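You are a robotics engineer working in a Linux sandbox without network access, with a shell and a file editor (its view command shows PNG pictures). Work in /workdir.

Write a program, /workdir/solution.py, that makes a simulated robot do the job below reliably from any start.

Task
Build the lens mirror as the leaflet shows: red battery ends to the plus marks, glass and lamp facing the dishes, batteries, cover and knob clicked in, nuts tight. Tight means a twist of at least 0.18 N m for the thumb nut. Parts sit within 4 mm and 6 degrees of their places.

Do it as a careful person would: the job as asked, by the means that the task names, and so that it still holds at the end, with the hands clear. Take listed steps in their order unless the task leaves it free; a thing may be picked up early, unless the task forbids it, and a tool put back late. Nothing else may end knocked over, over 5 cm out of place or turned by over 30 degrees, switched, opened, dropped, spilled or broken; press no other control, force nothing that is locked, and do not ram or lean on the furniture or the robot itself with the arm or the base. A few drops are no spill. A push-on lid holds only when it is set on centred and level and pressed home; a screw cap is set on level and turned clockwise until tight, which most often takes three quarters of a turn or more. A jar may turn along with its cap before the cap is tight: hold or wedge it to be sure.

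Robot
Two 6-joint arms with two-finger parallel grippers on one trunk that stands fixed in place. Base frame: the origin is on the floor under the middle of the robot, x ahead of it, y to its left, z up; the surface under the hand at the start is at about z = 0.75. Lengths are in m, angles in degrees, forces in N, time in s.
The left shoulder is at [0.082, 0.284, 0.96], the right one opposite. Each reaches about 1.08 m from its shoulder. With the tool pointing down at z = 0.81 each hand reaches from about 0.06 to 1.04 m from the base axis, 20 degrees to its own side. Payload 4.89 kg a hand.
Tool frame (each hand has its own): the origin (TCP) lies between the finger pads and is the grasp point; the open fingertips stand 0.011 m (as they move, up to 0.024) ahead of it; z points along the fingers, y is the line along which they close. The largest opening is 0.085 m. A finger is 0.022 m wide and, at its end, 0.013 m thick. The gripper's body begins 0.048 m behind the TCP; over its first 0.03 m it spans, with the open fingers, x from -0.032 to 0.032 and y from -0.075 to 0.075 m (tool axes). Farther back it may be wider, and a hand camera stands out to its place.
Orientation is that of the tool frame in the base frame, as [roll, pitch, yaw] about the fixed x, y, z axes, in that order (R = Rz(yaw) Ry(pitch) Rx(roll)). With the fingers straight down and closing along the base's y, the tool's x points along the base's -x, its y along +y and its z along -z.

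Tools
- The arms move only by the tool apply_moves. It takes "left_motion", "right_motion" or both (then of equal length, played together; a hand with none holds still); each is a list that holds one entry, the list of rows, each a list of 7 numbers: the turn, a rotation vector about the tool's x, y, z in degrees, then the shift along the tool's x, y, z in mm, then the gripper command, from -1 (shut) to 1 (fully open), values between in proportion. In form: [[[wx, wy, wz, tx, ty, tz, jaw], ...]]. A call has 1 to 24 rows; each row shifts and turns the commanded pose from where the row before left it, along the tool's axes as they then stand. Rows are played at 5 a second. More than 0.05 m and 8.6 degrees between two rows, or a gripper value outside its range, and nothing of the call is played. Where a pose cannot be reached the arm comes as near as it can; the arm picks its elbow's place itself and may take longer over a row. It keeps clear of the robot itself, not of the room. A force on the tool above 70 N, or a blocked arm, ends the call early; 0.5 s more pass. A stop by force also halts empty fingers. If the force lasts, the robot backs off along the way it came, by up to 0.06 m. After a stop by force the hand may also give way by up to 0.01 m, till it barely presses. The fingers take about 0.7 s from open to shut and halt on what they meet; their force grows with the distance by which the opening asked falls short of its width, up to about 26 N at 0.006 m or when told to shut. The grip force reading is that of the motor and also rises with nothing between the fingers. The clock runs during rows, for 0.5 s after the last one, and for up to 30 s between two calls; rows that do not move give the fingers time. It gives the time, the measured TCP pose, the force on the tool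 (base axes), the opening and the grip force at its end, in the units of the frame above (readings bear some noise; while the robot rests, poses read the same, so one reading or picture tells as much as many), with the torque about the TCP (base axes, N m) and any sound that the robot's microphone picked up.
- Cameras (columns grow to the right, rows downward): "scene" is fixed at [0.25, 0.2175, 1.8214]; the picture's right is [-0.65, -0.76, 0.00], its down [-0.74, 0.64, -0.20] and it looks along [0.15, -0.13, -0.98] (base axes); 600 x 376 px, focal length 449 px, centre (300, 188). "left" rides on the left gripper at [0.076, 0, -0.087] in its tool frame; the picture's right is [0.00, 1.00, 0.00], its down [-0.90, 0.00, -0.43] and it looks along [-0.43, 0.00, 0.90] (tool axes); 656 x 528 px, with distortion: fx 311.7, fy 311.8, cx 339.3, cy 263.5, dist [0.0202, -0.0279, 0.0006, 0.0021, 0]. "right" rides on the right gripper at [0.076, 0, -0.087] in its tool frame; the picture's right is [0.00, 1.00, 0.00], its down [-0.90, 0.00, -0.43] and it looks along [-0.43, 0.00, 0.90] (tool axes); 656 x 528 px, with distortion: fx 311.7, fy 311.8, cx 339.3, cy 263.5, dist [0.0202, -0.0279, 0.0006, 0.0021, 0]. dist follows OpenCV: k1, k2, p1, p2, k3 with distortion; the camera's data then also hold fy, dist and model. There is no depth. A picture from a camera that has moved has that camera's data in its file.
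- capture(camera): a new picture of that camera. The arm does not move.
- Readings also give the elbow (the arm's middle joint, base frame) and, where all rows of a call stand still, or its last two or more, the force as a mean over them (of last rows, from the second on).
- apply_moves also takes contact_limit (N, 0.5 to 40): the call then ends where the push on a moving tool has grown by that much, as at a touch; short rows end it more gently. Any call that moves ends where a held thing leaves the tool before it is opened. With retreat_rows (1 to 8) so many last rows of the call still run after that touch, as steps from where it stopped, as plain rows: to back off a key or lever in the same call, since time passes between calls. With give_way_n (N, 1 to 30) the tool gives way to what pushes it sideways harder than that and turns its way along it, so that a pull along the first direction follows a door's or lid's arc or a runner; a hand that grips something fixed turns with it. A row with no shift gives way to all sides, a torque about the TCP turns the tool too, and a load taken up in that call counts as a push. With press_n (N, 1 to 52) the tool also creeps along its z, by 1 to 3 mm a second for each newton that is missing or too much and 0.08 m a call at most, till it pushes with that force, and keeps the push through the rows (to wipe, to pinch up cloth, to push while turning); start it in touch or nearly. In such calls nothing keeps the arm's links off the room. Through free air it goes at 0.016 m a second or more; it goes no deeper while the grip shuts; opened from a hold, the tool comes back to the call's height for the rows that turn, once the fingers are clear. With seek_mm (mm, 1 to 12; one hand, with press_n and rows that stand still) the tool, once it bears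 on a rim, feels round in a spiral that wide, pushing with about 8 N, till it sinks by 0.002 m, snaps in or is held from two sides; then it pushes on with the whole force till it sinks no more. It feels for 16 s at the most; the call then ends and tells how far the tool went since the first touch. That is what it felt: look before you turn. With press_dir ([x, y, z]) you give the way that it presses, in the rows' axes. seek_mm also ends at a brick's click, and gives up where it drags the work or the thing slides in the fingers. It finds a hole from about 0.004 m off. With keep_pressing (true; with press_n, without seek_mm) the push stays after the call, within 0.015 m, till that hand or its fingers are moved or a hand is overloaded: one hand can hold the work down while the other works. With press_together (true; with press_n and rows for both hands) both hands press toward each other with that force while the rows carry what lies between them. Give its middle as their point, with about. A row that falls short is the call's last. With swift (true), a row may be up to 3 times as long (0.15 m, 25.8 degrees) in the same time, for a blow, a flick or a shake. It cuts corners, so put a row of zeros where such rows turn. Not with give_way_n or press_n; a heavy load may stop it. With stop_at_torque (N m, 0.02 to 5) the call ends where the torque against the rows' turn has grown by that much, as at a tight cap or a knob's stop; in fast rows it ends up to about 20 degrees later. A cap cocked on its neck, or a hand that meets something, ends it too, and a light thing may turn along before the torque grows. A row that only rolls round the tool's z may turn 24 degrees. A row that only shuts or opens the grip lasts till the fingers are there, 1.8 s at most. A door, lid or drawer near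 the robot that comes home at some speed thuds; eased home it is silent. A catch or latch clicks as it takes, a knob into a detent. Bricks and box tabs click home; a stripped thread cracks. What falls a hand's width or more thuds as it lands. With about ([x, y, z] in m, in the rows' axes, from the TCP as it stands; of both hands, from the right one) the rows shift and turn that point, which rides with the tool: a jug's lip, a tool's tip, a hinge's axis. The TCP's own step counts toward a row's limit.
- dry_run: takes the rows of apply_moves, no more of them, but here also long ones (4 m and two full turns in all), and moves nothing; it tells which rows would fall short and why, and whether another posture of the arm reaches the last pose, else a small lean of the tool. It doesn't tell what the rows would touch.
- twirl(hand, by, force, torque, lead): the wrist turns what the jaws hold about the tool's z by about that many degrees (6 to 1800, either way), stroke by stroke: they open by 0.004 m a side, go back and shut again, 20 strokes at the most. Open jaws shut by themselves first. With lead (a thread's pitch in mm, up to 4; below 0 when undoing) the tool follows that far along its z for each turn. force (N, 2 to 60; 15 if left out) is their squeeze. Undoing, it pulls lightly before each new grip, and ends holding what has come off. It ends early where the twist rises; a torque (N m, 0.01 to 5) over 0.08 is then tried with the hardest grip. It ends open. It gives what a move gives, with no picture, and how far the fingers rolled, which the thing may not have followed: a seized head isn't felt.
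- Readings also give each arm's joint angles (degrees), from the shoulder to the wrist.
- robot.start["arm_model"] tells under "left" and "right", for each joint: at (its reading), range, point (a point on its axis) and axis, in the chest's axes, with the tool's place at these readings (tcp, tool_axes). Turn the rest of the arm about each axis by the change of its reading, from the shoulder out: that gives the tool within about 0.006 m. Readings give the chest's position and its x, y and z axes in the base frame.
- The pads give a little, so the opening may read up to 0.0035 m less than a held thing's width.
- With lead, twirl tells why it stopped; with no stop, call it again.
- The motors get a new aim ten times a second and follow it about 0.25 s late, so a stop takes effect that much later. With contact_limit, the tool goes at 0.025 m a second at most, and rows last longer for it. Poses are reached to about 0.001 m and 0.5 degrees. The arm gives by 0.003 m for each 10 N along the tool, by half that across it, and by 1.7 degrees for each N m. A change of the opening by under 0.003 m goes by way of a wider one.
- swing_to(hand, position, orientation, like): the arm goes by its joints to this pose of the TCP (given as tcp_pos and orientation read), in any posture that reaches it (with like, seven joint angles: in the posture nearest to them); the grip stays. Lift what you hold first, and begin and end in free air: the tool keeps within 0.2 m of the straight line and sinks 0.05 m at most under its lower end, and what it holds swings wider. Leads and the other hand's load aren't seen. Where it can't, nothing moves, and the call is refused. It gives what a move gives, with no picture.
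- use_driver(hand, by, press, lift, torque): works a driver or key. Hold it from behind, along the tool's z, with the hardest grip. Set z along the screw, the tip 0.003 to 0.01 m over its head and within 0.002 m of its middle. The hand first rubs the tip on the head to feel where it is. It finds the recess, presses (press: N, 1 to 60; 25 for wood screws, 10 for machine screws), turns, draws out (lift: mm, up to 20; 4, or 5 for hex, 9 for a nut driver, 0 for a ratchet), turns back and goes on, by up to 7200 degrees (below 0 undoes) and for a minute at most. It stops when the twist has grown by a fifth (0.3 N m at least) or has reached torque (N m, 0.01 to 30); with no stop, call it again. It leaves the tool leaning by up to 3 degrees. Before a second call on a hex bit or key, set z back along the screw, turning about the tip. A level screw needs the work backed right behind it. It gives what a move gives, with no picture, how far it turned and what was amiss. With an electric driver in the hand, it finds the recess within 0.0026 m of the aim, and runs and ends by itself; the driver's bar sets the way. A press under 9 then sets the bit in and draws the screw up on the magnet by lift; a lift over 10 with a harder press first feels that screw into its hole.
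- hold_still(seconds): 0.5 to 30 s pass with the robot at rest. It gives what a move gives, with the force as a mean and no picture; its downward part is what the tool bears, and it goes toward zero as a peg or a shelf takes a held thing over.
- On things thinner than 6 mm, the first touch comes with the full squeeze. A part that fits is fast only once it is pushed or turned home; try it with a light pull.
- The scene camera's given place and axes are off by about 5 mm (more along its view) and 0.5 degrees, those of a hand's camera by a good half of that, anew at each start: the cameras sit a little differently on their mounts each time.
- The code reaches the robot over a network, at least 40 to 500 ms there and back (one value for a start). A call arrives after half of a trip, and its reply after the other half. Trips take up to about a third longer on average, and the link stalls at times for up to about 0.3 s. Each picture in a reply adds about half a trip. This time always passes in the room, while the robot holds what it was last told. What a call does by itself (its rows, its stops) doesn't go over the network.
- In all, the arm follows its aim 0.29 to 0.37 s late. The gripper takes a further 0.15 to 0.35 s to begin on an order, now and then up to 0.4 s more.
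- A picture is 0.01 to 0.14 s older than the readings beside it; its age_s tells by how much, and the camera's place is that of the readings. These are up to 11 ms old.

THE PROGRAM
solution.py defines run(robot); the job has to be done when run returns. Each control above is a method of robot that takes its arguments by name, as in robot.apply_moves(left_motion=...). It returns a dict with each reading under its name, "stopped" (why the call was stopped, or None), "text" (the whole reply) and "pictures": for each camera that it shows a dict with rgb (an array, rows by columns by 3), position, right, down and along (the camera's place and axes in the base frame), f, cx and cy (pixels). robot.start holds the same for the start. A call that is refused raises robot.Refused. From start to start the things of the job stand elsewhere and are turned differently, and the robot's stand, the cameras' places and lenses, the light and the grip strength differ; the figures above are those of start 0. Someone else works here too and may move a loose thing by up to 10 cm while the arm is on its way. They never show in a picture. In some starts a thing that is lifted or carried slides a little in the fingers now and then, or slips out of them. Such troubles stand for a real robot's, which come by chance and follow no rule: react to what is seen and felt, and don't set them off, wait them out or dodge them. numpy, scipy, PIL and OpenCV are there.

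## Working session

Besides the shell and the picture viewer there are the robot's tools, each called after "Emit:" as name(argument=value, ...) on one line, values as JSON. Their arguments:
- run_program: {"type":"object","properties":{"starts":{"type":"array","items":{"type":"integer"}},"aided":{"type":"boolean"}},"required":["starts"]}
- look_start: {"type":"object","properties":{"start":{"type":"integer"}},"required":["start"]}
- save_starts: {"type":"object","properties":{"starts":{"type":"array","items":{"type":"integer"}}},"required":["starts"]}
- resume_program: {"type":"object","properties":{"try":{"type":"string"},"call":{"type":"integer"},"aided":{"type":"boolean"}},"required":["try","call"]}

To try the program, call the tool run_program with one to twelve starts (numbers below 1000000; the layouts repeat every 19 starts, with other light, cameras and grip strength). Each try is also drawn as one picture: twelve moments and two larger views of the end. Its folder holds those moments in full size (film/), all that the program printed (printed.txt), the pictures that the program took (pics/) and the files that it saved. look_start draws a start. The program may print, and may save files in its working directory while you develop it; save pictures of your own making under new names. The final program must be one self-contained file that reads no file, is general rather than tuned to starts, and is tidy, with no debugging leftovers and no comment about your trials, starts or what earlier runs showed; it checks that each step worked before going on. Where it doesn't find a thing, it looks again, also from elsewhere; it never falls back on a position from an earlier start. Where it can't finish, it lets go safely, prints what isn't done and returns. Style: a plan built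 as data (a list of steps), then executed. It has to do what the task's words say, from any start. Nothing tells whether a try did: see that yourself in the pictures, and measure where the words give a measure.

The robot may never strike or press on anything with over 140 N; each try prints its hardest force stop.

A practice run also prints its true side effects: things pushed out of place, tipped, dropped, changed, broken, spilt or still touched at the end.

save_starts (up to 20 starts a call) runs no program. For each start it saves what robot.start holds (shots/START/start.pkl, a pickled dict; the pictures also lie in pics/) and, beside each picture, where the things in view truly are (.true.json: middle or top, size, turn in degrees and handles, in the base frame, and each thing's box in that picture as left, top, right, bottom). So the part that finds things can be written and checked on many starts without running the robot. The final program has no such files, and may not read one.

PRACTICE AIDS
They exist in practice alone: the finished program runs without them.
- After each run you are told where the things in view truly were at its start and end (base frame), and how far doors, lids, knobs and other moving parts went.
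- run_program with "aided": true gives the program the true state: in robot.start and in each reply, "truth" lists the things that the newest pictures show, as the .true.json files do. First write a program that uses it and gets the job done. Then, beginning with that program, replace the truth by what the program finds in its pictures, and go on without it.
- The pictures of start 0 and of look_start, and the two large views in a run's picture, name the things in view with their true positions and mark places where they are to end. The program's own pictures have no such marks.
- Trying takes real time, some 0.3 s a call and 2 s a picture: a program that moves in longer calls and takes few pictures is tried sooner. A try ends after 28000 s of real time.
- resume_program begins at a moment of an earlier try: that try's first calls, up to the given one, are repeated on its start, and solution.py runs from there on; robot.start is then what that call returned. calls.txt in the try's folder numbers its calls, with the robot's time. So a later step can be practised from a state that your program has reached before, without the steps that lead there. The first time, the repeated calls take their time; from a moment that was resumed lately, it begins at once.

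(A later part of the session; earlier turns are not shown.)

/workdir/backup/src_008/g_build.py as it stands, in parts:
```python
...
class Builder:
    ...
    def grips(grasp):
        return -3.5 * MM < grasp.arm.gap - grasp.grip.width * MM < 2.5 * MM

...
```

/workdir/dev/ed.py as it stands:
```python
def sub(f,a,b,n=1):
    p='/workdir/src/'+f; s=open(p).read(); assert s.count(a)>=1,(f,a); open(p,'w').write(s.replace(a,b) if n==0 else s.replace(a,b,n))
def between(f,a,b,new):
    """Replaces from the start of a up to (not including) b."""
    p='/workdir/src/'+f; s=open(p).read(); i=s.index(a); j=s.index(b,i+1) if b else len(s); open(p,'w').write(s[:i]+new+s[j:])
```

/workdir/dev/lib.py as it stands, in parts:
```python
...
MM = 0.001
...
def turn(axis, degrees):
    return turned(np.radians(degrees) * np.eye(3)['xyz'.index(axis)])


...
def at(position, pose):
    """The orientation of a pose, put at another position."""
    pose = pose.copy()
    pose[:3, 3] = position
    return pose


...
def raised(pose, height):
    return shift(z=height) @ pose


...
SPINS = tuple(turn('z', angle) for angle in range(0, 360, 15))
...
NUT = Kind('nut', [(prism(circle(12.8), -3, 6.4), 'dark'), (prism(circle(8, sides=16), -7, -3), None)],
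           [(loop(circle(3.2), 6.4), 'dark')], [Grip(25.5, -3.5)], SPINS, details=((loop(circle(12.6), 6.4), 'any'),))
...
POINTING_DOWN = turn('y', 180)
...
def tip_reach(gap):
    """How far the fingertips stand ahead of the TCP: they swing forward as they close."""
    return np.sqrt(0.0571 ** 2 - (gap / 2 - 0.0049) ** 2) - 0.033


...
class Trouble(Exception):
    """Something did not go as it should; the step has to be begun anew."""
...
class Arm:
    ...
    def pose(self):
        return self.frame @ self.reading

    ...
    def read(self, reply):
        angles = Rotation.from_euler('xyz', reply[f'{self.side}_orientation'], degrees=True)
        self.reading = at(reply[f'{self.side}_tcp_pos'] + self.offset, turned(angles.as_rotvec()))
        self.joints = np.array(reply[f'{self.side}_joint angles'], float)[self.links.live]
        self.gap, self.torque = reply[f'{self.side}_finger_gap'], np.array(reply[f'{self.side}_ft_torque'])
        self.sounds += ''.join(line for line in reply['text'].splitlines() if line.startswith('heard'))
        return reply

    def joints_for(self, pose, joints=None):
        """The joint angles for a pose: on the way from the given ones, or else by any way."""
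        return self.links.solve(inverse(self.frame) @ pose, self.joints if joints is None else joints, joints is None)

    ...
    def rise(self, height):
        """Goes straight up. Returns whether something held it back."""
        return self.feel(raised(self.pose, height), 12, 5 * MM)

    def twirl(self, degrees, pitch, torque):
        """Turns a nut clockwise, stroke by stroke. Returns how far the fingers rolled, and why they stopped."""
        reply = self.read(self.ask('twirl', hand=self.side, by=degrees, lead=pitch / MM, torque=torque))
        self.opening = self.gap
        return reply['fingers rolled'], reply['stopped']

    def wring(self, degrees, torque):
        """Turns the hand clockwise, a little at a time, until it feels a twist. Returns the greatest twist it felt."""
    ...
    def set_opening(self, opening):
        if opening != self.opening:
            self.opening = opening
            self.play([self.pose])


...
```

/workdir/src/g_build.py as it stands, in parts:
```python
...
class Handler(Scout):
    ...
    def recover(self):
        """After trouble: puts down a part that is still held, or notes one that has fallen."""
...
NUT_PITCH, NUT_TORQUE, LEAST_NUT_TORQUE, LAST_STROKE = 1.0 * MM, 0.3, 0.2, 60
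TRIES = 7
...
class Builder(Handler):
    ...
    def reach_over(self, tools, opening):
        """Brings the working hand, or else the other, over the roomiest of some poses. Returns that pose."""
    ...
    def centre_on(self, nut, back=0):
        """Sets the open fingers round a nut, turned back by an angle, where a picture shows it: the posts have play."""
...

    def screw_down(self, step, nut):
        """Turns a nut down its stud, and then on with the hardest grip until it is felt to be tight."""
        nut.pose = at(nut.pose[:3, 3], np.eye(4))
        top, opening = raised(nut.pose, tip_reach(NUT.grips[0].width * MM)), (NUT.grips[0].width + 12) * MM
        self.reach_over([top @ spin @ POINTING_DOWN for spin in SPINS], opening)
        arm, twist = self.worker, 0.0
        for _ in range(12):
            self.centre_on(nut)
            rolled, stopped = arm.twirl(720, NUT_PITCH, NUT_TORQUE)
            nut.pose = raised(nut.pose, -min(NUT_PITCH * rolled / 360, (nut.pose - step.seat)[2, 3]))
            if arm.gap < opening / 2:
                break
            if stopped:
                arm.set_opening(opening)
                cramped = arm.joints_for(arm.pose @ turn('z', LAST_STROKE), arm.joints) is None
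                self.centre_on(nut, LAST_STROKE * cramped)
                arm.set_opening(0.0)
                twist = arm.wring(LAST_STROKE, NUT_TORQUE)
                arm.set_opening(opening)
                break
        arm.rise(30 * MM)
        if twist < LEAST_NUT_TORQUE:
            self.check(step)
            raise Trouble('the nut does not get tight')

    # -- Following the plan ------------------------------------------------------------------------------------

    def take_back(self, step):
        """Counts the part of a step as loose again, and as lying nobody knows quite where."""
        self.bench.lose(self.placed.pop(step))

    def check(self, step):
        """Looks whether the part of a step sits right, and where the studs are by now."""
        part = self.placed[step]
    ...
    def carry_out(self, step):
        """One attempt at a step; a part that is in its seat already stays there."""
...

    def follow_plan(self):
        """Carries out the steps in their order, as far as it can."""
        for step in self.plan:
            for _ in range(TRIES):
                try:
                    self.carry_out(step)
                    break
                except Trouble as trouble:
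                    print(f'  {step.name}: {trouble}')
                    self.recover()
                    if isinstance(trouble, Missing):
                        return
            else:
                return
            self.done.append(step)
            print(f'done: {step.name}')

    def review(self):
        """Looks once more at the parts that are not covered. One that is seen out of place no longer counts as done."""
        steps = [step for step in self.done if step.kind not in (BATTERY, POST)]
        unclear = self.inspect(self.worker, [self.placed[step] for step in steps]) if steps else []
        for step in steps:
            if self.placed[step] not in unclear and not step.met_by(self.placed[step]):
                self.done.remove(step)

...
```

```bash
cd /workdir; grep -n -B30 -A12 "TROUBLE" runs/021_start60/trace.txt | cut -c1-240
```

```text
777-[636 1348]    . r apply 3  [-4.6, -76.3, 183.4] [179.8, 0.0, -165.6] f [0.2, 0.4, 0.6] tz -0.02 gap 0.0382 
778-[637 1350]    . r apply 3  [-3.5, -75.6, 183.5] [179.8, 0.0, -165.6] f [-0.5, 0.4, -0.6] tz 0.01 gap 0.0382 
779-[638 1351]    . r apply 1  [-3.5, -75.6, 183.5] [179.8, 0.0, -165.6] f [0.8, -0.5, -0.7] tz -0.01 gap 0.0251 
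780-[639 1353]    . r apply 3  [-3.7, -75.7, 183.6] [179.8, 0.0, -168.0] f [-0.6, -0.6, 1.0] tz 0.19 gap 0.0251 
781-[640 1354]    . r apply 3  [-3.7, -75.8, 183.5] [179.9, 0.0, -171.0] f [0.2, 0.2, 0.0] tz 0.28 gap 0.0251 
782-[641 1356]    . r apply 3  [-3.7, -75.7, 183.5] [-180.0, 0.1, -174.0] f [-0.5, -1.4, 2.2] tz 0.32 gap 0.0251 
783-[641 1356]  WRUNG 0.3
784-[642 1357]    . r apply 1  [-3.9, -75.9, 182.3] [180.0, 0.1, -174.5] f [1.4, 0.4, -0.2] tz 0.0 gap 0.0371 
785-[643 1360]    . r apply 7 {'contact_limit': 12} [-4.2, -76.0, 213.3] [180.0, 0.1, -174.5] f [0.1, 0.3, -0.9] tz -0.01 gap 0.0371 
786-[645 1362]    . r apply 6  [-49.5, -25.1, 337.3] [-179.9, -0.2, -150.0] f [-0.5, 0.4, -0.4] tz 0.0 gap 0.0371 
787-[646 1364]    . r apply 1  [-49.4, -24.7, 337.0] [-180.0, -0.2, -150.0] f [0.2, -0.2, -0.3] tz 0.03 gap 0.0853 
788-[647 1364]    pic v088 right drift 0.39
789-[649 1369]    . r apply 18  [-31.3, 46.1, 337.1] [179.8, -0.1, 120.1] f [-0.1, 0.7, -0.9] tz 0.01 gap 0.0853 
790-[650 1369]    pic v089 right drift 0.13
791-[650 1369]   FIT nut ['v088', 'v089'] 2 [47, 40] [38, 34] 0.83 [-4.2,-76.2,163.4] [0.2,0.1,0.0] moved [-0.2,-0.4,0.2] [0.2,0.1,0.0] 
792-[650 1369]   FIT lamp bar ['v088', 'v089'] 2 [187, 184] [155, 128] 0.76 [-4.2,0.3,150.3] [-0.1,-0.3,-0.9] moved [-0.6,-0.7,1.3] [-0.0,-1.8,-0.7] 
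793-[650 1369] STEP left nut
794-[650 1369]  placed ['right nut']
795-[651 1375]    . l apply 1  [49.8, 531.4, 311.9] [-179.8, -0.2, 179.8] f [-0.1, -1.1, 0.4] tz 0.0 gap 0.0377 
796-[653 1379]    . r apply 17  [46.4, -589.8, 317.4] [179.9, -0.2, -179.9] f [0.3, 0.2, -0.1] tz -0.01 gap 0.0853 
797-[655 1384]    . l apply 20  [-138.7, 184.3, 40.1] [179.5, -4.8, -179.0] f [-0.2, -0.4, -0.1] tz -0.01 gap 0.0377 
798-[655 1384]  GRASP left True part [-133.7,185.5,-25.6] [0.5,-7.0,0.7] hold [2.6,0.0,21.8] [180.0,-12.0,180.0] 0.0375 3.1
799-[656 1384]    pic v090 left drift 0.2
800-[656 1384]   FIT nut ['v090'] 2 [74] [52] 0.7 [-134.9,185.3,-25.8] [0.7,-7.3,0.8] moved [-1.2,-0.1,-0.2] [0.2,-0.3,0.0] 
801-[657 1386]    . l apply 3  [-139.8, 185.1, 36.9] [179.5, -4.8, -179.0] f [0.9, 0.6, 0.0] tz -0.01 gap 0.0377 
802-[658 1388]    . l apply 3  [-140.7, 184.5, 35.8] [179.0, -5.0, -178.9] f [-0.6, -0.7, -0.7] tz 0.0 gap 0.0377 
803-[659 1389]    . l apply 3  [-140.9, 184.6, 35.8] [179.4, -4.3, -178.9] f [0.1, 0.4, -0.3] tz 0.0 gap 0.0377 
804-[660 1391]    . l apply 3  [-139.5, 184.0, 35.7] [179.5, -4.8, -179.5] f [-0.4, -0.1, 1.3] tz 0.0 gap 0.0377 
805-[661 1394]    . l apply 11 {'contact_limit': 6} [-135.8, 185.5, 1.9] [178.9, -5.0, -178.9] f [0.9, 0.4, 1.5] tz -0.03 gap 0.0377 ['stopped in row 11 (left hand): TOUCH']
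806-[662 1396]    . l apply 10 {'contact_limit': 12} [-136.4, 185.9, 47.3] [179.0, -5.0, -178.9] f [0.2, -0.1, 0.0] tz 0.02 gap 0.0377 
807:[662 1396] TROUBLE <run_path>.Trouble: the fingers met something on their way to the nut
808-[662 1396] STEP left nut
809-[664 1399]    . l apply 5  [-119.5, 185.2, 132.5] [-180.0, -19.7, -180.0] f [0.1, -0.1, -0.5] tz -0.02 gap 0.0377 
810-[665 1401]    . l apply 1  [-119.8, 185.3, 132.5] [-180.0, -19.9, -180.0] f [0.4, -0.1, 0.4] tz -0.03 gap 0.0853 
811-[666 1401]    pic v091 left drift 0.17
812-[668 1407]    . l apply 24  [-115.0, 151.2, 127.4] [-179.8, -0.2, -59.6] f [-0.7, 0.9, 0.4] tz -0.04 gap 0.0853 
813-[669 1407]    pic v092 left drift 0.18
814-[671 1412]    . l apply 18  [-170.0, 165.6, 128.0] [-179.8, -0.1, -150.3] f [-0.2, -0.1, 0.5] tz 0.02 gap 0.0853 
815-[672 1412]    pic v093 left drift 0.19
816-[672 1412] STOCK 4 13
817-[672 1412]      nut [-148.8,212.8,-27.1] [-2.4,3.6,1.5] 
818-[672 1412]  placed ['right nut']
819-[673 1424]    . r apply 1  [46.4, -589.7, 317.5] [-179.9, -0.1, -179.9] f [-0.3, 0.5, -0.2] tz 0.01 gap 0.0375 
```

```bash
cd /workdir/runs; for s in 61 63 66; do echo "=== $s"; grep -B26 -A14 "TROUBLE.*\(awk\|met some\|come up\)" 021_start$s/trace.txt | grep -v " apply 3  " | cut -c1-230; done; for r in 017_* 018_* 020_* 021_*; do awk '/STEP/{if(n)printf "%d ",n; n=0} /twirl/{n++}' $r/trace.txt; done
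```

```text
=== 61
[215 415]    . l apply 6  [-1.5, 128.5, 79.6] [179.8, 0.4, -89.7] f [-0.3, 1.2, 0.0] tz -0.02 gap 0.065 
[216 417]    . l apply 1  [-1.3, 128.5, 79.8] [179.8, 0.3, -89.7] f [-0.3, 0.6, -0.1] tz 0.03 gap 0.0846 
[217 417]    pic v036 left drift 0.22
[219 421]    . l apply 18  [-11.2, 140.3, 79.3] [-179.9, 0.2, 179.7] f [0.1, -0.2, 0.3] tz 0.01 gap 0.0846 
[220 421]    pic v037 left drift 0.43
[220 421]   FIT battery ['v036', 'v037'] 2 [82, 82] [79, 79] 0.96 [-0.3,141.1,-20.8] [0.0,0.4,179.8] moved [0.2,0.5,-0.8] [0.2,-0.3,0.0] 
[221 427]    . l apply 1  [-11.2, 140.3, 79.3] [-179.9, 0.2, 179.7] f [0.4, -0.1, 0.0] tz 0.0 gap 0.0259 
[223 430]    . l apply 10  [-0.7, 139.9, 45.6] [-179.9, 0.2, 179.8] f [-0.5, 0.2, 0.2] tz 0.03 gap 0.0259 
[223 430]  GRASP left True part [-0.3,141.1,-20.8] [0.0,0.4,179.8] hold [0.0,-0.0,20.6] [180.0,0.0,-0.0] 0.026000000000000002 3.9
[224 430]    pic v038 left drift 0.13
[224 430]   FIT battery ['v038'] 2 [98] [93] 0.95 [-0.6,141.3,-20.3] [0.0,-0.0,179.9] moved [-0.3,0.2,0.4] [0.0,0.4,0.0] 
[229 439]    . l apply 11 {'contact_limit': 6} [-0.6, 141.3, 1.2] [-179.9, 0.2, 179.7] f [-1.4, 0.2, -0.5] tz 0.01 gap 0.0259 
[231 442]    . l apply 1  [-0.9, 141.2, -1.0] [-179.9, 0.2, 179.8] f [0.2, 0.0, -1.1] tz 0.03 gap 0.0141 
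[232 444]    . l apply 7 {'contact_limit': 12} [0.2, 141.1, 28.8] [-179.9, 0.2, 179.8] f [-0.4, -0.1, -0.2] tz 0.01 gap 0.0141 
[232 444]  LIFTED battery
[234 449]    . l apply 24  [34.2, -14.9, 47.2] [-179.7, 0.2, 7.7] f [-0.7, -0.4, -0.1] tz -0.01 top 19 gap 0.0141 
[235 451]    . l apply 6  [35.1, -20.9, 46.9] [-179.7, 0.2, 0.3] f [-0.5, -0.2, -0.6] tz 0.0 gap 0.0141 
[236 451]    pic v039 left drift 0.32
[236 451]   FIT battery ['v039'] 1.5 [70] [61] 0.87 [34.4,-21.0,26.4] [0.4,0.3,0.3] moved [-0.4,-0.1,0.2] [-0.0,0.1,-0.0] 
[236 451]   HELD 0.96 [73] [35.5,-21.1,27.8] [0.4,-0.8,0.3] 0.2 
[236 451]   HOLD slid 2.3 [0.0,0.2,18.8] [-180.0,1.1,0.0] frame [472.7,-20.4,784.4] [0.0,0.0,-0.1]
[236 451] TROUBLE <run_path>.Trouble: the battery sits awkwardly in the fingers
[238 456]    . l apply 15  [-59.9, -260.7, 24.3] [179.9, 1.0, 0.0] f [-0.3, -0.6, -0.7] tz 0.03 top 20 gap 0.0141 
[239 456]    pic v040 left drift 0.27
[239 456]   FIT battery ['v040'] 1.5 [73] [68] 0.93 [-59.8,-261.2,5.5] [-0.1,0.1,-0.0] moved [0.1,-0.0,0.1] [-0.0,0.2,-0.1] 
[239 456]   HELD 0.93 [73] [-59.8,-261.2,5.5] [-0.1,0.1,-0.0] 0.1 
[239 456]   HOLD slid 0.2 [-0.1,0.2,18.8] [-180.0,0.9,0.1] frame [472.7,-20.4,784.4] [0.0,0.0,-0.1]
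[240 459]    . l apply 6 {'contact_limit': 8} [-61.4, -259.0, 7.4] [179.9, 1.0, 0.0] f [-0.7, -0.4, -0.4] tz 0.01 gap 0.0141 
[245 464]    pic v041 left drift 0.16
[245 464]   FIT battery ['v041'] 1.5 [73] [69] 0.95 [-60.3,-259.5,-10.7] [0.0,-0.5,0.1] moved [0.0,-0.0,-0.1] [-0.0,-0.3,0.1] 
[245 464]   HELD 0.95 [73] [-60.3,-259.5,-10.7] [0.0,-0.5,0.1] 0.2 
[245 464]   HOLD slid 0.2 [-0.0,0.2,18.9] [-180.0,1.1,0.0] frame [472.7,-20.4,784.4] [0.0,0.0,-0.1]
=== 63
[145 301]    . l apply 11 {'contact_limit': 6} [34.7, 21.8, 22.9] [-179.8, -0.1, 89.9] f [0.6, 0.5, -0.2] tz -0.01 gap 0.0 ['stopped in row 10 (left hand): TOUCH']
[146 304]    . l apply 6 {'press_n': 12} [34.9, 21.6, 18.0] [-179.9, 0.1, 89.9] f [-5.0, 0.6, 13.3] tz -0.02 gap 0.0 ['heard: snap']
[147 306]    . l apply 7 {'contact_limit': 12} [35.9, 22.6, 42.7] [-179.9, 0.0, 89.9] f [0.5, 0.2, 0.5] tz 0.02 gap 0.0 
[149 308]    . l apply 6  [32.8, 34.3, 87.1] [-179.9, 0.0, 90.4] f [0.3, 0.2, 0.1] tz 0.02 gap 0.0 
[150 311]    . l apply 1  [32.9, 34.3, 87.2] [179.8, 0.1, 90.4] f [0.4, -0.4, 0.8] tz 0.03 gap 0.0852 
[151 311]    pic v027 left drift 0.15
[153 316]    . l apply 18  [47.8, 21.8, 86.7] [-180.0, 0.2, -0.2] f [-0.2, -0.5, 0.7] tz 0.02 gap 0.0852 
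[154 316]    pic v028 left drift 0.35
[154 316]   FIT battery ['v027', 'v028'] 2 [66, 66] [60, 49] 0.83 [35.0,22.3,-11.9] [0.0,-0.6,0.9] moved [0.0,0.3,0.6] [0.0,-0.6,0.9] 
[154 316] STEP right battery
[154 316]  placed ['middle battery', 'left battery']
[155 326]    . r apply 1  [-51.2, -489.2, 318.9] [-179.9, -0.1, -180.0] f [-0.5, 0.3, 0.0] tz -0.04 gap 0.0198 
[157 333]    . l apply 24  [-52.3, 620.4, 315.0] [-179.9, 0.2, 177.2] f [-0.4, -0.8, -0.1] tz -0.03 gap 0.0852 
[158 334]    . l apply 1  [-54.3, 630.2, 317.9] [-180.0, 0.2, -179.8] f [-0.3, -0.3, 0.5] tz -0.04 gap 0.0852 
[160 340]    . r apply 23  [96.0, 18.2, 46.7] [-180.0, -0.5, -95.5] f [-0.3, -0.5, 0.4] tz -0.02 gap 0.0198 
[160 340]  GRASP right True part [95.1,11.8,-20.3] [0.0,-0.6,-95.5] hold [-6.0,0.0,22.1] [180.0,0.0,-0.0] 0.02 7.7
[161 340]    pic v029 right drift 0.23
[161 340]   FIT battery ['v029'] 2 [99] [94] 0.95 [91.8,11.7,-19.9] [0.0,-0.7,-95.4] moved [-3.3,-0.1,0.4] [-0.1,0.0,0.1] 
[166 350]    . r apply 12 {'contact_limit': 6} [93.3, 17.4, 7.3] [179.9, -0.5, -95.1] f [0.4, 1.1, 1.1] tz -0.01 gap 0.0198 ['stopped in row 12 (right hand): TOUCH']
[167 353]    . r apply 10 {'contact_limit': 12} [92.5, 18.2, 51.7] [180.0, -0.5, -95.0] f [0.5, 1.4, 0.1] tz -0.02 gap 0.0198 
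[167 353] TROUBLE <run_path>.Trouble: the fingers met something on their way to the battery
[167 353] STEP right battery
[169 358]    . r apply 17  [-54.3, -488.2, 319.7] [-179.9, 0.0, 179.6] f [0.1, -0.7, -0.4] tz 0.0 gap 0.0198 
[171 364]    . l apply 23  [72.3, 47.0, 132.5] [-179.9, -0.2, 120.0] f [0.0, -0.3, -0.2] tz 0.02 gap 0.0852 
[172 364]    pic v030 left drift 0.09
[174 370]    . l apply 18  [126.0, 30.4, 135.1] [-180.0, 0.0, 30.1] f [0.6, 0.3, -0.4] tz 0.06 gap 0.0852 
[175 370]    pic v031 left drift 0.39
[177 377]    . l apply 24  [58.6, -7.2, 132.7] [-179.8, 0.0, -152.7] f [-0.3, -0.5, -0.1] tz -0.01 gap 0.0852 
[178 379]    . l apply 5  [57.6, -7.1, 133.4] [-179.8, 0.0, -149.9] f [-0.3, -0.8, 0.7] tz 0.0 gap 0.0852 
[179 379]    pic v032 left drift 0.39
[179 379]   FIT post ['v030', 'v031', 'v032'] 2 [68, 64, 0] [61, 60, 0] 0.92 [95.6,184.6,-23.8] [0.0,-0.3,-0.3] moved [0.6,0.1,0.1] [0.1,-0.5,-0.9] 
[179 379]   FIT post ['v030', 'v031', 'v032'] 2 [0, 0, 0] [0, 0, 0] 0.0 [95.2,254.8,-23.6] [0.0,0.1,0.4] moved [0.0,0.0,0.0] [-0.0,0.0,0.0] 
[179 379]   FIT mirror ['v030', 'v031', 'v032'] 2 [22, 0, 93] [14, 0, 79] 0.81 [95.3,-211.1,36.4] [1.0,0.3,0.3] moved [0.3,0.7,-0.0] [0.8,0.9,0.1] 
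[179 379]   FIT lamp bar ['v030', 'v031', 'v032'] 2 [0, 0, 0] [0, 0, 0] 0.0 [-17.4,-356.4,-27.0] [-0.1,-0.4,-93.9] moved [0.0,0.0,0.0] [0.0,0.0,-0.0] 
[179 379]   FIT blue dish ['v030', 'v031', 'v032'] 2 [38, 37, 0] [36, 28, 0] 0.85 [-132.4,29.4,-22.1] [-0.1,-11.4,1.4] moved [0.1,0.4,-0.2] [0.1,0.2,0.1] 
=== 66
[152 273]    . l apply 6 {'press_n': 12} [35.2, 21.1, 17.5] [-179.7, -0.1, 89.8] f [-3.9, -0.3, 12.0] tz 0.04 gap 0.0001 ['heard: snap']
[153 275]    . l apply 7 {'contact_limit': 12} [35.3, 22.5, 42.2] [-179.6, -0.3, 89.8] f [-0.7, -0.2, -0.5] tz 0.0 gap 0.0001 
[155 277]    . l apply 6  [34.6, 33.2, 86.5] [179.8, -0.1, 90.3] f [-1.0, 1.0, 1.4] tz 0.02 gap 0.0001 
[156 279]    . l apply 1  [34.8, 33.2, 86.7] [179.9, 0.2, 90.3] f [0.1, -0.6, 0.8] tz 0.01 gap 0.0854 
[157 279]    pic v027 left drift 0.4
[159 284]    . l apply 18  [47.7, 22.4, 86.9] [179.8, 0.1, 0.2] f [0.1, 0.4, 0.8] tz -0.01 gap 0.0854 
[160 284]    pic v028 left drift 0.32
[160 284]   FIT battery ['v027', 'v028'] 2 [81, 66] [75, 47] 0.83 [34.7,21.8,-12.7] [0.0,-0.1,0.5] moved [-0.3,-0.2,-0.2] [0.0,-0.1,0.5] 
[160 284] STEP right battery
[160 284]  placed ['middle battery', 'left battery']
[161 291]    . l apply 1  [47.7, 22.3, 86.9] [179.8, 0.1, 0.2] f [-0.7, -0.7, -0.2] tz -0.01 gap 0.0205 
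[163 297]    . l apply 24  [-66.4, 296.7, 62.2] [179.7, -21.2, 162.0] f [-0.4, 0.4, -0.6] tz -0.01 gap 0.0205 
[164 300]    . l apply 11  [-81.6, 332.8, 42.7] [-180.0, -23.9, -177.0] f [-0.2, 0.8, 0.1] tz 0.01 gap 0.0205 
[164 300]  GRASP left True part [-99.9,331.3,-27.0] [0.0,-0.1,3.1] hold [17.3,0.0,24.5] [180.0,-24.0,180.0] 0.02 5.8
[165 300]    pic v029 left drift 0.35
[165 300]   FIT battery ['v029'] 2 [94] [92] 0.98 [-100.1,331.3,-26.8] [0.0,-0.8,3.0] moved [-0.1,0.0,0.1] [0.0,-0.7,-0.0] 
[169 307]    . l apply 11 {'contact_limit': 6} [-82.6, 332.1, -1.8] [-179.9, -23.4, -177.1] f [0.1, -0.6, -1.0] tz -0.02 gap 0.0205 
[173 312]    . l apply 1  [-83.0, 332.1, -2.4] [-179.8, -23.3, -177.0] f [0.2, -0.6, -1.2] tz 0.02 gap 0.0 
[174 314]    . l apply 1  [-83.0, 332.1, -2.4] [-179.8, -23.3, -177.0] f [-0.8, 0.3, -0.3] tz 0.02 gap 0.0198 
[175 317]    . l apply 10 {'contact_limit': 12} [-83.5, 332.2, 42.7] [-179.8, -23.3, -177.0] f [0.4, -0.8, -0.3] tz -0.03 gap 0.0198 
[175 317] TROUBLE <run_path>.Trouble: the battery did not come up with the fingers
[175 317] STEP right battery
[177 319]    . l apply 9  [-139.7, 332.0, 127.8] [179.8, 0.0, 179.9] f [0.3, 0.0, 0.6] tz 0.01 gap 0.0198 
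[178 321]    . l apply 1  [-139.6, 332.0, 127.8] [179.7, -0.1, 179.9] f [0.5, -0.1, 0.8] tz 0.01 gap 0.0849 
[179 321]    pic v030 left drift 0.06
[181 326]    . l apply 18  [-100.8, 291.8, 127.1] [-179.9, 0.1, -89.9] f [0.3, 0.5, 0.5] tz 0.01 gap 0.0849 
[182 326]    pic v031 left drift 0.24
[184 330]    . l apply 14  [-65.7, 311.0, 127.5] [179.8, 0.1, -29.9] f [0.1, -0.9, -0.3] tz 0.0 gap 0.0849 
[185 330]    pic v032 left drift 0.34
[185 330]   FIT post ['v030', 'v031', 'v032'] 2 [0, 0, 0] [0, 0, 0] 0.0 [94.8,184.6,-24.6] [-0.2,0.2,1.0] moved [0.0,0.0,0.0] [-0.0,0.0,0.0] 
[185 330]   FIT post ['v030', 'v031', 'v032'] 2 [0, 11, 0] [0, 9, 0] 0.36 [94.8,255.2,-24.4] [-0.0,0.1,0.1] moved [-0.1,0.2,0.0] [-0.1,-0.0,-0.0] 
[185 330]   FIT mirror ['v030', 'v031', 'v032'] 2 [0, 0, 0] [0, 0, 0] 0.0 [95.2,-212.1,35.6] [0.0,0.1,-0.1] moved [0.0,0.0,0.0] [-0.0,0.0,-0.0] 
[185 330]   FIT lamp bar ['v030', 'v031', 'v032'] 2 [0, 0, 0] [0, 0, 0] 0.0 [4.9,-212.0,-21.1] [0.1,1.8,0.0] moved [0.0,0.0,0.0] [0.0,0.0,0.0] 
[185 330]   FIT blue dish ['v030', 'v031', 'v032'] 2 [0, 0, 0] [0, 0, 0] 0.0 [197.0,-130.1,-25.2] [0.3,0.8,1.0] moved [0.0,0.0,0.0] [0.0,0.0,-0.0] 
[185 330]   FIT green dish ['v030', 'v031', 'v032'] 2 [0, 0, 0] [0, 0, 0] 0.0 [156.8,46.9,-25.2] [-0.9,0.7,0.4] moved [0.0,0.0,0.0] [-0.0,0.0,-0.0] 
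4 4 4 4 4 4 4 4 4 4 4 4 4 4 4 4 4 4 4 4 4 4 4 4 4 3 4 4 1 1 1 1 1 1 1 4 4 4 4 4 4 4 4 4 4 4 3 4 4 4 4 4 3 4 4 4 4 4 4 4 4 4 4 4 4 4 4 4 4 4 4 4 4 4 4 4 4 4 4 1 2 4 4 4 4 4 4 4 4 4 4 4 4 4 3 4 4 4 4 4 4 
```

```bash
cd /workdir/runs; grep -H "left the tool\|slipped" 01[1-8]*/printed.txt 02*/printed.txt | cut -c1-150; ls -d 01[1-8]* 02* | wc -l
```

```text
011_start18/printed.txt:  middle battery: the left hand was stopped on its way (stopped in row 10 (left hand): the held thing left the tool; the comma
011_start7/printed.txt:  right battery: the left hand was stopped on its way (stopped in row 17 (left hand): the held thing left the tool; the command
012_start12/printed.txt:  left battery: the left hand was stopped on its way (stopped in row 16 (left hand): the held thing left the tool; the command
012_start3/printed.txt:  right post: the left hand was stopped on its way (stopped in row 14 (left hand): the held thing left the tool; the commanded 
012_start4/printed.txt:  middle battery: the left hand was stopped on its way (stopped in row 8 (left hand): the held thing left the tool; the command
012_start4/printed.txt:  left battery: the left hand was stopped on its way (stopped in row 10 (left hand): the held thing left the tool; the commande
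014_start11/printed.txt:  right nut: the left hand was stopped on its way (stopped in row 21 (left hand): the held thing left the tool; the commanded 
014_start11/printed.txt:  right nut: the left hand was stopped on its way (stopped in row 9 (left hand): the held thing left the tool; the commanded p
014_start16/printed.txt:  right battery: the left hand was stopped on its way (stopped in row 15 (left hand): the held thing left the tool; the comman
014_start8/printed.txt:  left post: the right hand was stopped on its way (stopped in row 13 (right hand): the held thing left the tool; the commanded
015_start4/printed.txt:   lamp bar the right hand was stopped on its way (stopped in row 11 (right hand): the held thing left the tool; the commanded 
016_start12/printed.txt:   mirror the right hand was stopped on its way (stopped in row 16 (right hand): the held thing left the tool; the commanded p
017_start26/printed.txt:  left battery: the left hand was stopped on its way (stopped in row 15 (left hand): the held thing left the tool; the command
017_start26/printed.txt:  lamp bar: the right hand was stopped on its way (stopped in row 10 (right hand): the held thing left the tool; the commanded
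017_start29/printed.txt:  right battery: the left hand was stopped on its way (stopped in row 11 (left hand): the held thing left the tool; the comman
018_start33/printed.txt:  right nut: the left hand was stopped on its way (stopped in row 3 (left hand): the held thing left the tool; the commanded p
018_start39/printed.txt:  middle battery: the left hand was stopped on its way (stopped in row 11 (left hand): the held thing left the tool; the comma
020_start51/printed.txt:  right post: the left hand was stopped on its way (stopped in row 20 (left hand): the held thing left the tool; the commanded
021_start58/printed.txt:  right battery: the left hand was stopped on its way (stopped in row 15 (left hand): the held thing left the tool; the comman
100
```

```bash
cd /workdir/dev; cat drop.py drop_post.py; cat build.py; cat ../src/a_geometry.py | sed -n 1,190p
```

```text
# ===== forced drops, to practise the recovery =====
_Q = {}
def _forced(arm, poses, rest=0, _glide0=Arm.glide):
    b = _B['b']; g = b.grasp; step = _N['step']
    if 'rng' not in _Q: _Q['rng'] = np.random.default_rng(_SEED + int(abs(b.arms[0].frame[1, 3]) * 1e4))
    if not (g and len(poses) > 6 and step in _DROPS and step not in _Q): return _glide0(arm, poses, rest)
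    _Q[step] = 1; way = _DROPS[step]; rng = _Q['rng']
    left = np.array([np.linalg.norm((p - poses[-1])[:2, 3]) for p in poses]) * 1e3
    d = rng.choice(way) if way[-1] > 1 else rng.uniform(*way) * left[0]
    k = int(np.argmax(left <= d + 0.01)); poses = (poses + poses[-1:] * 6)[:k + (5 if d == 0 else 2)]
    if len(poses) > 24: _glide0(arm, poses[:-20]); poses = poses[-20:]
    m = arm.motion(arm.pose, poses); rows = m[arm.side + '_motion'][0]; arm.opening = (g.grip.width + 8) * MM
    for row in rows[-3 if d else -2:]: row[6] = 2 * arm.opening / WIDEST - 1
    _log('FORCED', step, 'at', round(d), 'of', round(left[0]))
    arm.read(arm.ask('apply_moves', **m)); arm.play([arm.pose] * 3)
    raise Trouble('forced drop')
Arm.glide = _forced
_SEED = 2; _DROPS = {'right post': (0.05, 0.95), 'lamp bar': (0.05, 0.95)}
import glob,sys
src=''.join(open(f).read() for f in sorted(glob.glob('/workdir/src/*.py')))
open('/workdir/dev/lib.py','w').write(src)
if len(sys.argv)>1:
    open('/workdir/solution.py','w').write(src.rstrip('\n')+'\n'+''.join(open(f).read() for f in sys.argv[1:] if f!='final'))
"""Builds the lens mirror of the leaflet with a two-armed robot.

The hand cameras are calibrated on the mirror's foot, every part is found by fitting its model to the edges in
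several pictures, and the steps of PLAN are then carried out and checked one after the other.
"""
import contextlib
import copy
import functools
import heapq
import itertools
from dataclasses import dataclass, field
from typing import Callable

import cv2
import numpy as np
from scipy import ndimage
from scipy.optimize import least_squares
from scipy.spatial.transform import Rotation

MM = 0.001
UP = np.array([0.0, 0.0, 1.0])


# ---------------------------------------------------------------------------------------------------------------
# Poses (4 x 4 matrices) and convex solids
# ---------------------------------------------------------------------------------------------------------------

def shift(x=0.0, y=0.0, z=0.0):
    pose = np.eye(4)
    pose[:3, 3] = x, y, z
    return pose


def turned(vector):
    """The turn by a rotation vector, in radians."""
    pose = np.eye(4)
    pose[:3, :3] = cv2.Rodrigues(np.asarray(vector, float))[0]
    return pose


def turn(axis, degrees):
    return turned(np.radians(degrees) * np.eye(3)['xyz'.index(axis)])


def turn_vector(pose):
    return Rotation.from_matrix(pose[:3, :3]).as_rotvec()


def at(position, pose):
    """The orientation of a pose, put at another position."""
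    pose = pose.copy()
    pose[:3, 3] = position
    return pose


def with_axes(position, axes):
    """The pose at a position whose x, y and z axes are, as nearly as can be, the given ones."""
    return at(position, turned(Rotation.from_matrix(np.transpose(axes)).as_rotvec()))


def inverse(pose):
    return at(-pose[:3, :3].T @ pose[:3, 3], at(0.0, pose).T)


def carry(pose, points):
    return points @ pose[:3, :3].T + pose[:3, 3]


def unit(vectors):
    return vectors / (np.linalg.norm(vectors, axis=-1, keepdims=True) + 1e-12)


def angle_between(a, b):
    return float(np.degrees(np.arccos(np.clip(unit(a) @ unit(b), -1.0, 1.0))))


def distance(a, b):
    return float(np.linalg.norm(a[:3, 3] - b[:3, 3]))


def heading(pose):
    """The direction of a pose's x axis seen from above, in degrees."""
    return float(np.degrees(np.arctan2(pose[1, 0] - pose[0, 1], pose[0, 0] + pose[1, 1])))


def apart(a, b):
    """The angle between two poses, in degrees."""
    return float(np.degrees(np.linalg.norm(turn_vector(inverse(a) @ b))))


def raised(pose, height):
    return shift(z=height) @ pose


def sweep(start, goal, shares, spin=None, bend=0.0):
    """Poses on the way from start to goal, turning by `spin` degrees about the vertical and bulging by a vector."""
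    spin = heading(goal @ inverse(start)) if spin is None else spin
    rest = turn_vector(inverse(start) @ turn('z', -spin) @ goal)
    return [at(start[:3, 3] + share * ((goal - start)[:3, 3] + 4 * (1 - share) * bend),
               turn('z', share * spin) @ start @ turned(share * rest)) for share in shares]


def circle(radius, x=0.0, y=0.0, sides=40):
    angles = np.linspace(0.0, 2 * np.pi, sides, endpoint=False)
    return np.c_[x + radius * np.cos(angles), y + radius * np.sin(angles)]


def rectangle(x0, x1, y0, y1, radius=0.0):
    corners = np.array([(x1 - radius, y1 - radius), (x0 + radius, y1 - radius),
                        (x0 + radius, y0 + radius), (x1 - radius, y0 + radius)], float)
    if not radius:
        return corners
    arcs = np.radians(90 * np.arange(4)[:, None] + np.linspace(0, 90, 4))
    return (corners[:, None] + radius * np.stack([np.cos(arcs), np.sin(arcs)], -1)).reshape(-1, 2)


def loop(outline, z, frame=np.eye(4)):
    """An outline in mm at the height z of a frame, as points in m."""
    return carry(frame, np.c_[outline, np.full(len(outline), z)] * MM)


class Solid:
    """A convex body: its corners, and its faces as rows of outward normal and offset."""

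    def __init__(self, corners, faces):
        self.corners, self.faces = corners, faces
        self.low, self.high = corners.min(0), corners.max(0)

    def moved(self, pose):
        normals = self.faces[:, :3] @ pose[:3, :3].T
        return Solid(carry(pose, self.corners), np.c_[normals, self.faces[:, 3] + normals @ pose[:3, 3]])

    def clearance(self, points):
        """How far the points are outside, at least."""
        return (points @ self.faces[:, :3].T - self.faces[:, 3]).max(-1)

    def hides(self, eye, points, margin=0.0):
        """Which of the points the body, grown by a margin, hides from the eye."""
        outside = self.faces[:, :3] @ eye - self.faces[:, 3] - margin
        rate = (points - eye) @ self.faces[:, :3].T
        crossing = -outside / np.where(np.abs(rate) < 1e-12, 1e-12, rate)
        enter = np.where(rate < 0, crossing, 0.0).max(1)
        leave = np.where(rate >= 0, crossing, 1.0).min(1)
        return enter < np.minimum(leave, 1.0)

    def skin(self, spacing):
        """Points on the surface, about that far apart."""
        low, high = np.split(self.corners, 2)
        rim = np.r_[0, np.cumsum(np.linalg.norm(np.roll(low, -1, 0) - low, axis=1))]
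        stops = np.linspace(0, rim[-1], int(np.ceil(rim[-1] / spacing)), endpoint=False)
        ring = np.stack([np.interp(stops, rim, np.r_[column, column[0]]) for column in low.T], 1)
        ring = np.r_[ring, low] if len(low) == 4 else ring
        rise, middle = high[0] - low[0], low.mean(0)
        walls = [ring + share * rise for share in np.linspace(0, 1, int(np.ceil(np.linalg.norm(rise) / spacing)) + 1)]
        shares = np.arange(0, 1, spacing / np.linalg.norm(ring - middle, axis=1).max())[1:]
        lid = np.vstack([middle] + [middle + share * (ring[::2] - middle) for share in shares])
        return np.vstack(walls + [lid, lid + rise])


def prism(outline, z0, z1, frame=np.eye(4)):
    """A convex outline in mm, drawn out from z0 to z1 along the z axis of a frame."""
    sides = np.roll(outline, -1, 0) - outline
    normals = unit(np.c_[sides[:, 1], -sides[:, 0]])
    walls = np.c_[normals, np.zeros(len(outline)), (normals * outline).sum(1) * MM]
    faces = np.r_[walls, [[0, 0, 1, z1 * MM], [0, 0, -1, -z0 * MM]]]
    return Solid(np.r_[loop(outline, z0), loop(outline, z1)], faces).moved(frame)


def box(x0, x1, y0, y1, z0, z1, frame=np.eye(4)):
    return prism(rectangle(x0, x1, *sorted((y0, y1))), z0, z1, frame)


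def bevelled(rim, face, frame):
    """A disc round the z axis of a frame. Its rim and its faces are each given as radius and half thickness, in mm."""
    corners = [loop(circle(radius, sides=72), side * half) for side in (-1, 1) for radius, half in (rim, face)]
    return Solid(np.vstack(corners), prism(circle(rim[0]), -face[1], face[1]).faces).moved(frame)


def clearances(points, radii, solids, limit):
    """How far a set of balls keeps from each solid that it comes nearer to than a limit."""
    lows, highs = points - (radii[:, None] + limit), points + (radii[:, None] + limit)
    low, high = lows.min(0), highs.max(0)
    found = []
    for solid in solids:
        if (solid.low < high).all() and (solid.high > low).all():
            near = ((highs > solid.low) & (lows < solid.high)).all(1)
            found.append((solid.clearance(points[near]) - radii[near]).min(initial=limit))
    return np.array([gap for gap in found if gap < limit])
```

```bash
cd /workdir/dev; python - <<'E'
from ed import *
s=open('/workdir/src/g_build.py').read()
a=s.index("    def screw_down(self, step, nut):"); b=s.index("    # -- Following the plan")
new='''    def tighten(self, nut, opening):
        """Turns a nut on with the hardest grip until it is tight or the fingers slip. Returns the twist it took."""
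        arm = self.worker
        arm.set_opening(opening)
        cramped = arm.joints_for(arm.pose @ turn('z', LAST_STROKE), arm.joints) is None
        self.centre_on(nut, LAST_STROKE * cramped)
        arm.set_opening(0.0)
        twist = arm.wring(LAST_STROKE, NUT_TORQUE)
        arm.set_opening(opening)
        return twist

    def screw_down(self, step, nut):
        """Turns a nut down its stud, and feels whether it gets tight."""
        nut.pose = at(nut.pose[:3, 3], np.eye(4))
        top, opening = raised(nut.pose, tip_reach(NUT.grips[0].width * MM)), (NUT.grips[0].width + 12) * MM
        self.reach_over([top @ spin @ POINTING_DOWN for spin in SPINS], opening)
        arm = self.worker
        for _ in range(6):
            self.centre_on(nut)
            rolled, stopped = arm.twirl(720, NUT_PITCH, NUT_TORQUE)
            nut.pose = raised(nut.pose, -min(NUT_PITCH * rolled / 360, (nut.pose - step.seat)[2, 3]))
            missed = arm.gap < opening / 2
            if stopped or missed:
                break
        twist = 0.0 if missed else self.tighten(nut, opening)
        arm.rise(30 * MM)
        if twist < LEAST_NUT_TORQUE:
            self.check(step)
            raise Trouble('the nut does not get tight')

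'''
s=s[:a]+new+s[b:]
a=s.index("    def follow_plan(self):"); b=s.index("    def review(self):")
new='''    def persist_in(self, step):
        """Attempts a step until it has worked. Returns whether it has."""
        for _ in range(TRIES):
            try:
                self.carry_out(step)
                return True
            except Trouble as trouble:
                print(f'  {step.name}: {trouble}')
                self.recover()
                if isinstance(trouble, Missing):
                    break
        return False

    def follow_plan(self):
        """Carries out the steps in their order. After one that fails, only those for the same kind of part go on."""
        for _, steps in itertools.groupby(self.plan, key=lambda step: step.kind):
            failed = False
            for step in steps:
                if self.persist_in(step):
                    self.done.append(step)
                    print(f'done: {step.name}')
                else:
                    failed = True
            if failed:
                return

'''
s=s[:a]+new+s[b:]
open('/workdir/src/g_build.py','w').write(s)
E
python build.py; awk 'length>120' ../src/*.py; diff ../backup/src_021/g_build.py ../src/g_build.py | head -130
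```

```text
617a618,628
>     def tighten(self, nut, opening):
>         """Turns a nut on with the hardest grip until it is tight or the fingers slip. Returns the twist it took."""
>         arm = self.worker
>         arm.set_opening(opening)
>         cramped = arm.joints_for(arm.pose @ turn('z', LAST_STROKE), arm.joints) is None
>         self.centre_on(nut, LAST_STROKE * cramped)
>         arm.set_opening(0.0)
>         twist = arm.wring(LAST_STROKE, NUT_TORQUE)
>         arm.set_opening(opening)
>         return twist
> 
619c630
<         """Turns a nut down its stud, and then on with the hardest grip until it is felt to be tight."""
---
>         """Turns a nut down its stud, and feels whether it gets tight."""
623,624c634,635
<         arm, twist = self.worker, 0.0
<         for _ in range(12):
---
>         arm = self.worker
>         for _ in range(6):
628,636c639,640
<             if arm.gap < opening / 2:
<                 break
<             if stopped:
<                 arm.set_opening(opening)
<                 cramped = arm.joints_for(arm.pose @ turn('z', LAST_STROKE), arm.joints) is None
<                 self.centre_on(nut, LAST_STROKE * cramped)
<                 arm.set_opening(0.0)
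<                 twist = arm.wring(LAST_STROKE, NUT_TORQUE)
<                 arm.set_opening(opening)
---
>             missed = arm.gap < opening / 2
>             if stopped or missed:
637a642
>         twist = 0.0 if missed else self.tighten(nut, opening)
683,688c688,697
<     def follow_plan(self):
<         """Carries out the steps in their order, as far as it can."""
<         for step in self.plan:
<             for _ in range(TRIES):
<                 try:
<                     self.carry_out(step)
---
>     def persist_in(self, step):
>         """Attempts a step until it has worked. Returns whether it has."""
>         for _ in range(TRIES):
>             try:
>                 self.carry_out(step)
>                 return True
>             except Trouble as trouble:
>                 print(f'  {step.name}: {trouble}')
>                 self.recover()
>                 if isinstance(trouble, Missing):
690,695c699,711
<                 except Trouble as trouble:
<                     print(f'  {step.name}: {trouble}')
<                     self.recover()
<                     if isinstance(trouble, Missing):
<                         return
<             else:
---
>         return False
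> 
>     def follow_plan(self):
>         """Carries out the steps in their order. After one that fails, only those for the same kind of part go on."""
>         for _, steps in itertools.groupby(self.plan, key=lambda step: step.kind):
>             failed = False
>             for step in steps:
>                 if self.persist_in(step):
>                     self.done.append(step)
>                     print(f'done: {step.name}')
>                 else:
>                     failed = True
>             if failed:
697,698d712
<             self.done.append(step)
<             print(f'done: {step.name}')
```

```bash
cd /workdir/dev; python build.py final; cp -r ../src ../backup/src_022; cp ../solution.py ../backup/solution_022.py; tail -15 ../solution.py; grep -n -i "trace\|debug\|start [0-9]\|open(" ../solution.py; wc ../solution.py
```

```text
    nut_step('left nut', 76),
]


def run(robot):
    builder = Builder(robot, PLAN)
    try:
        builder.get_bearings()
        builder.follow_plan()
        builder.review()
    except Trouble as trouble:
        print(trouble)
    builder.stand_back()
    left = [step.name for step in PLAN if step not in builder.done]
    print(f'not done: {", ".join(left)}' if left else 'the lens mirror is built')
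  2189  13544 110380 ../solution.py
```

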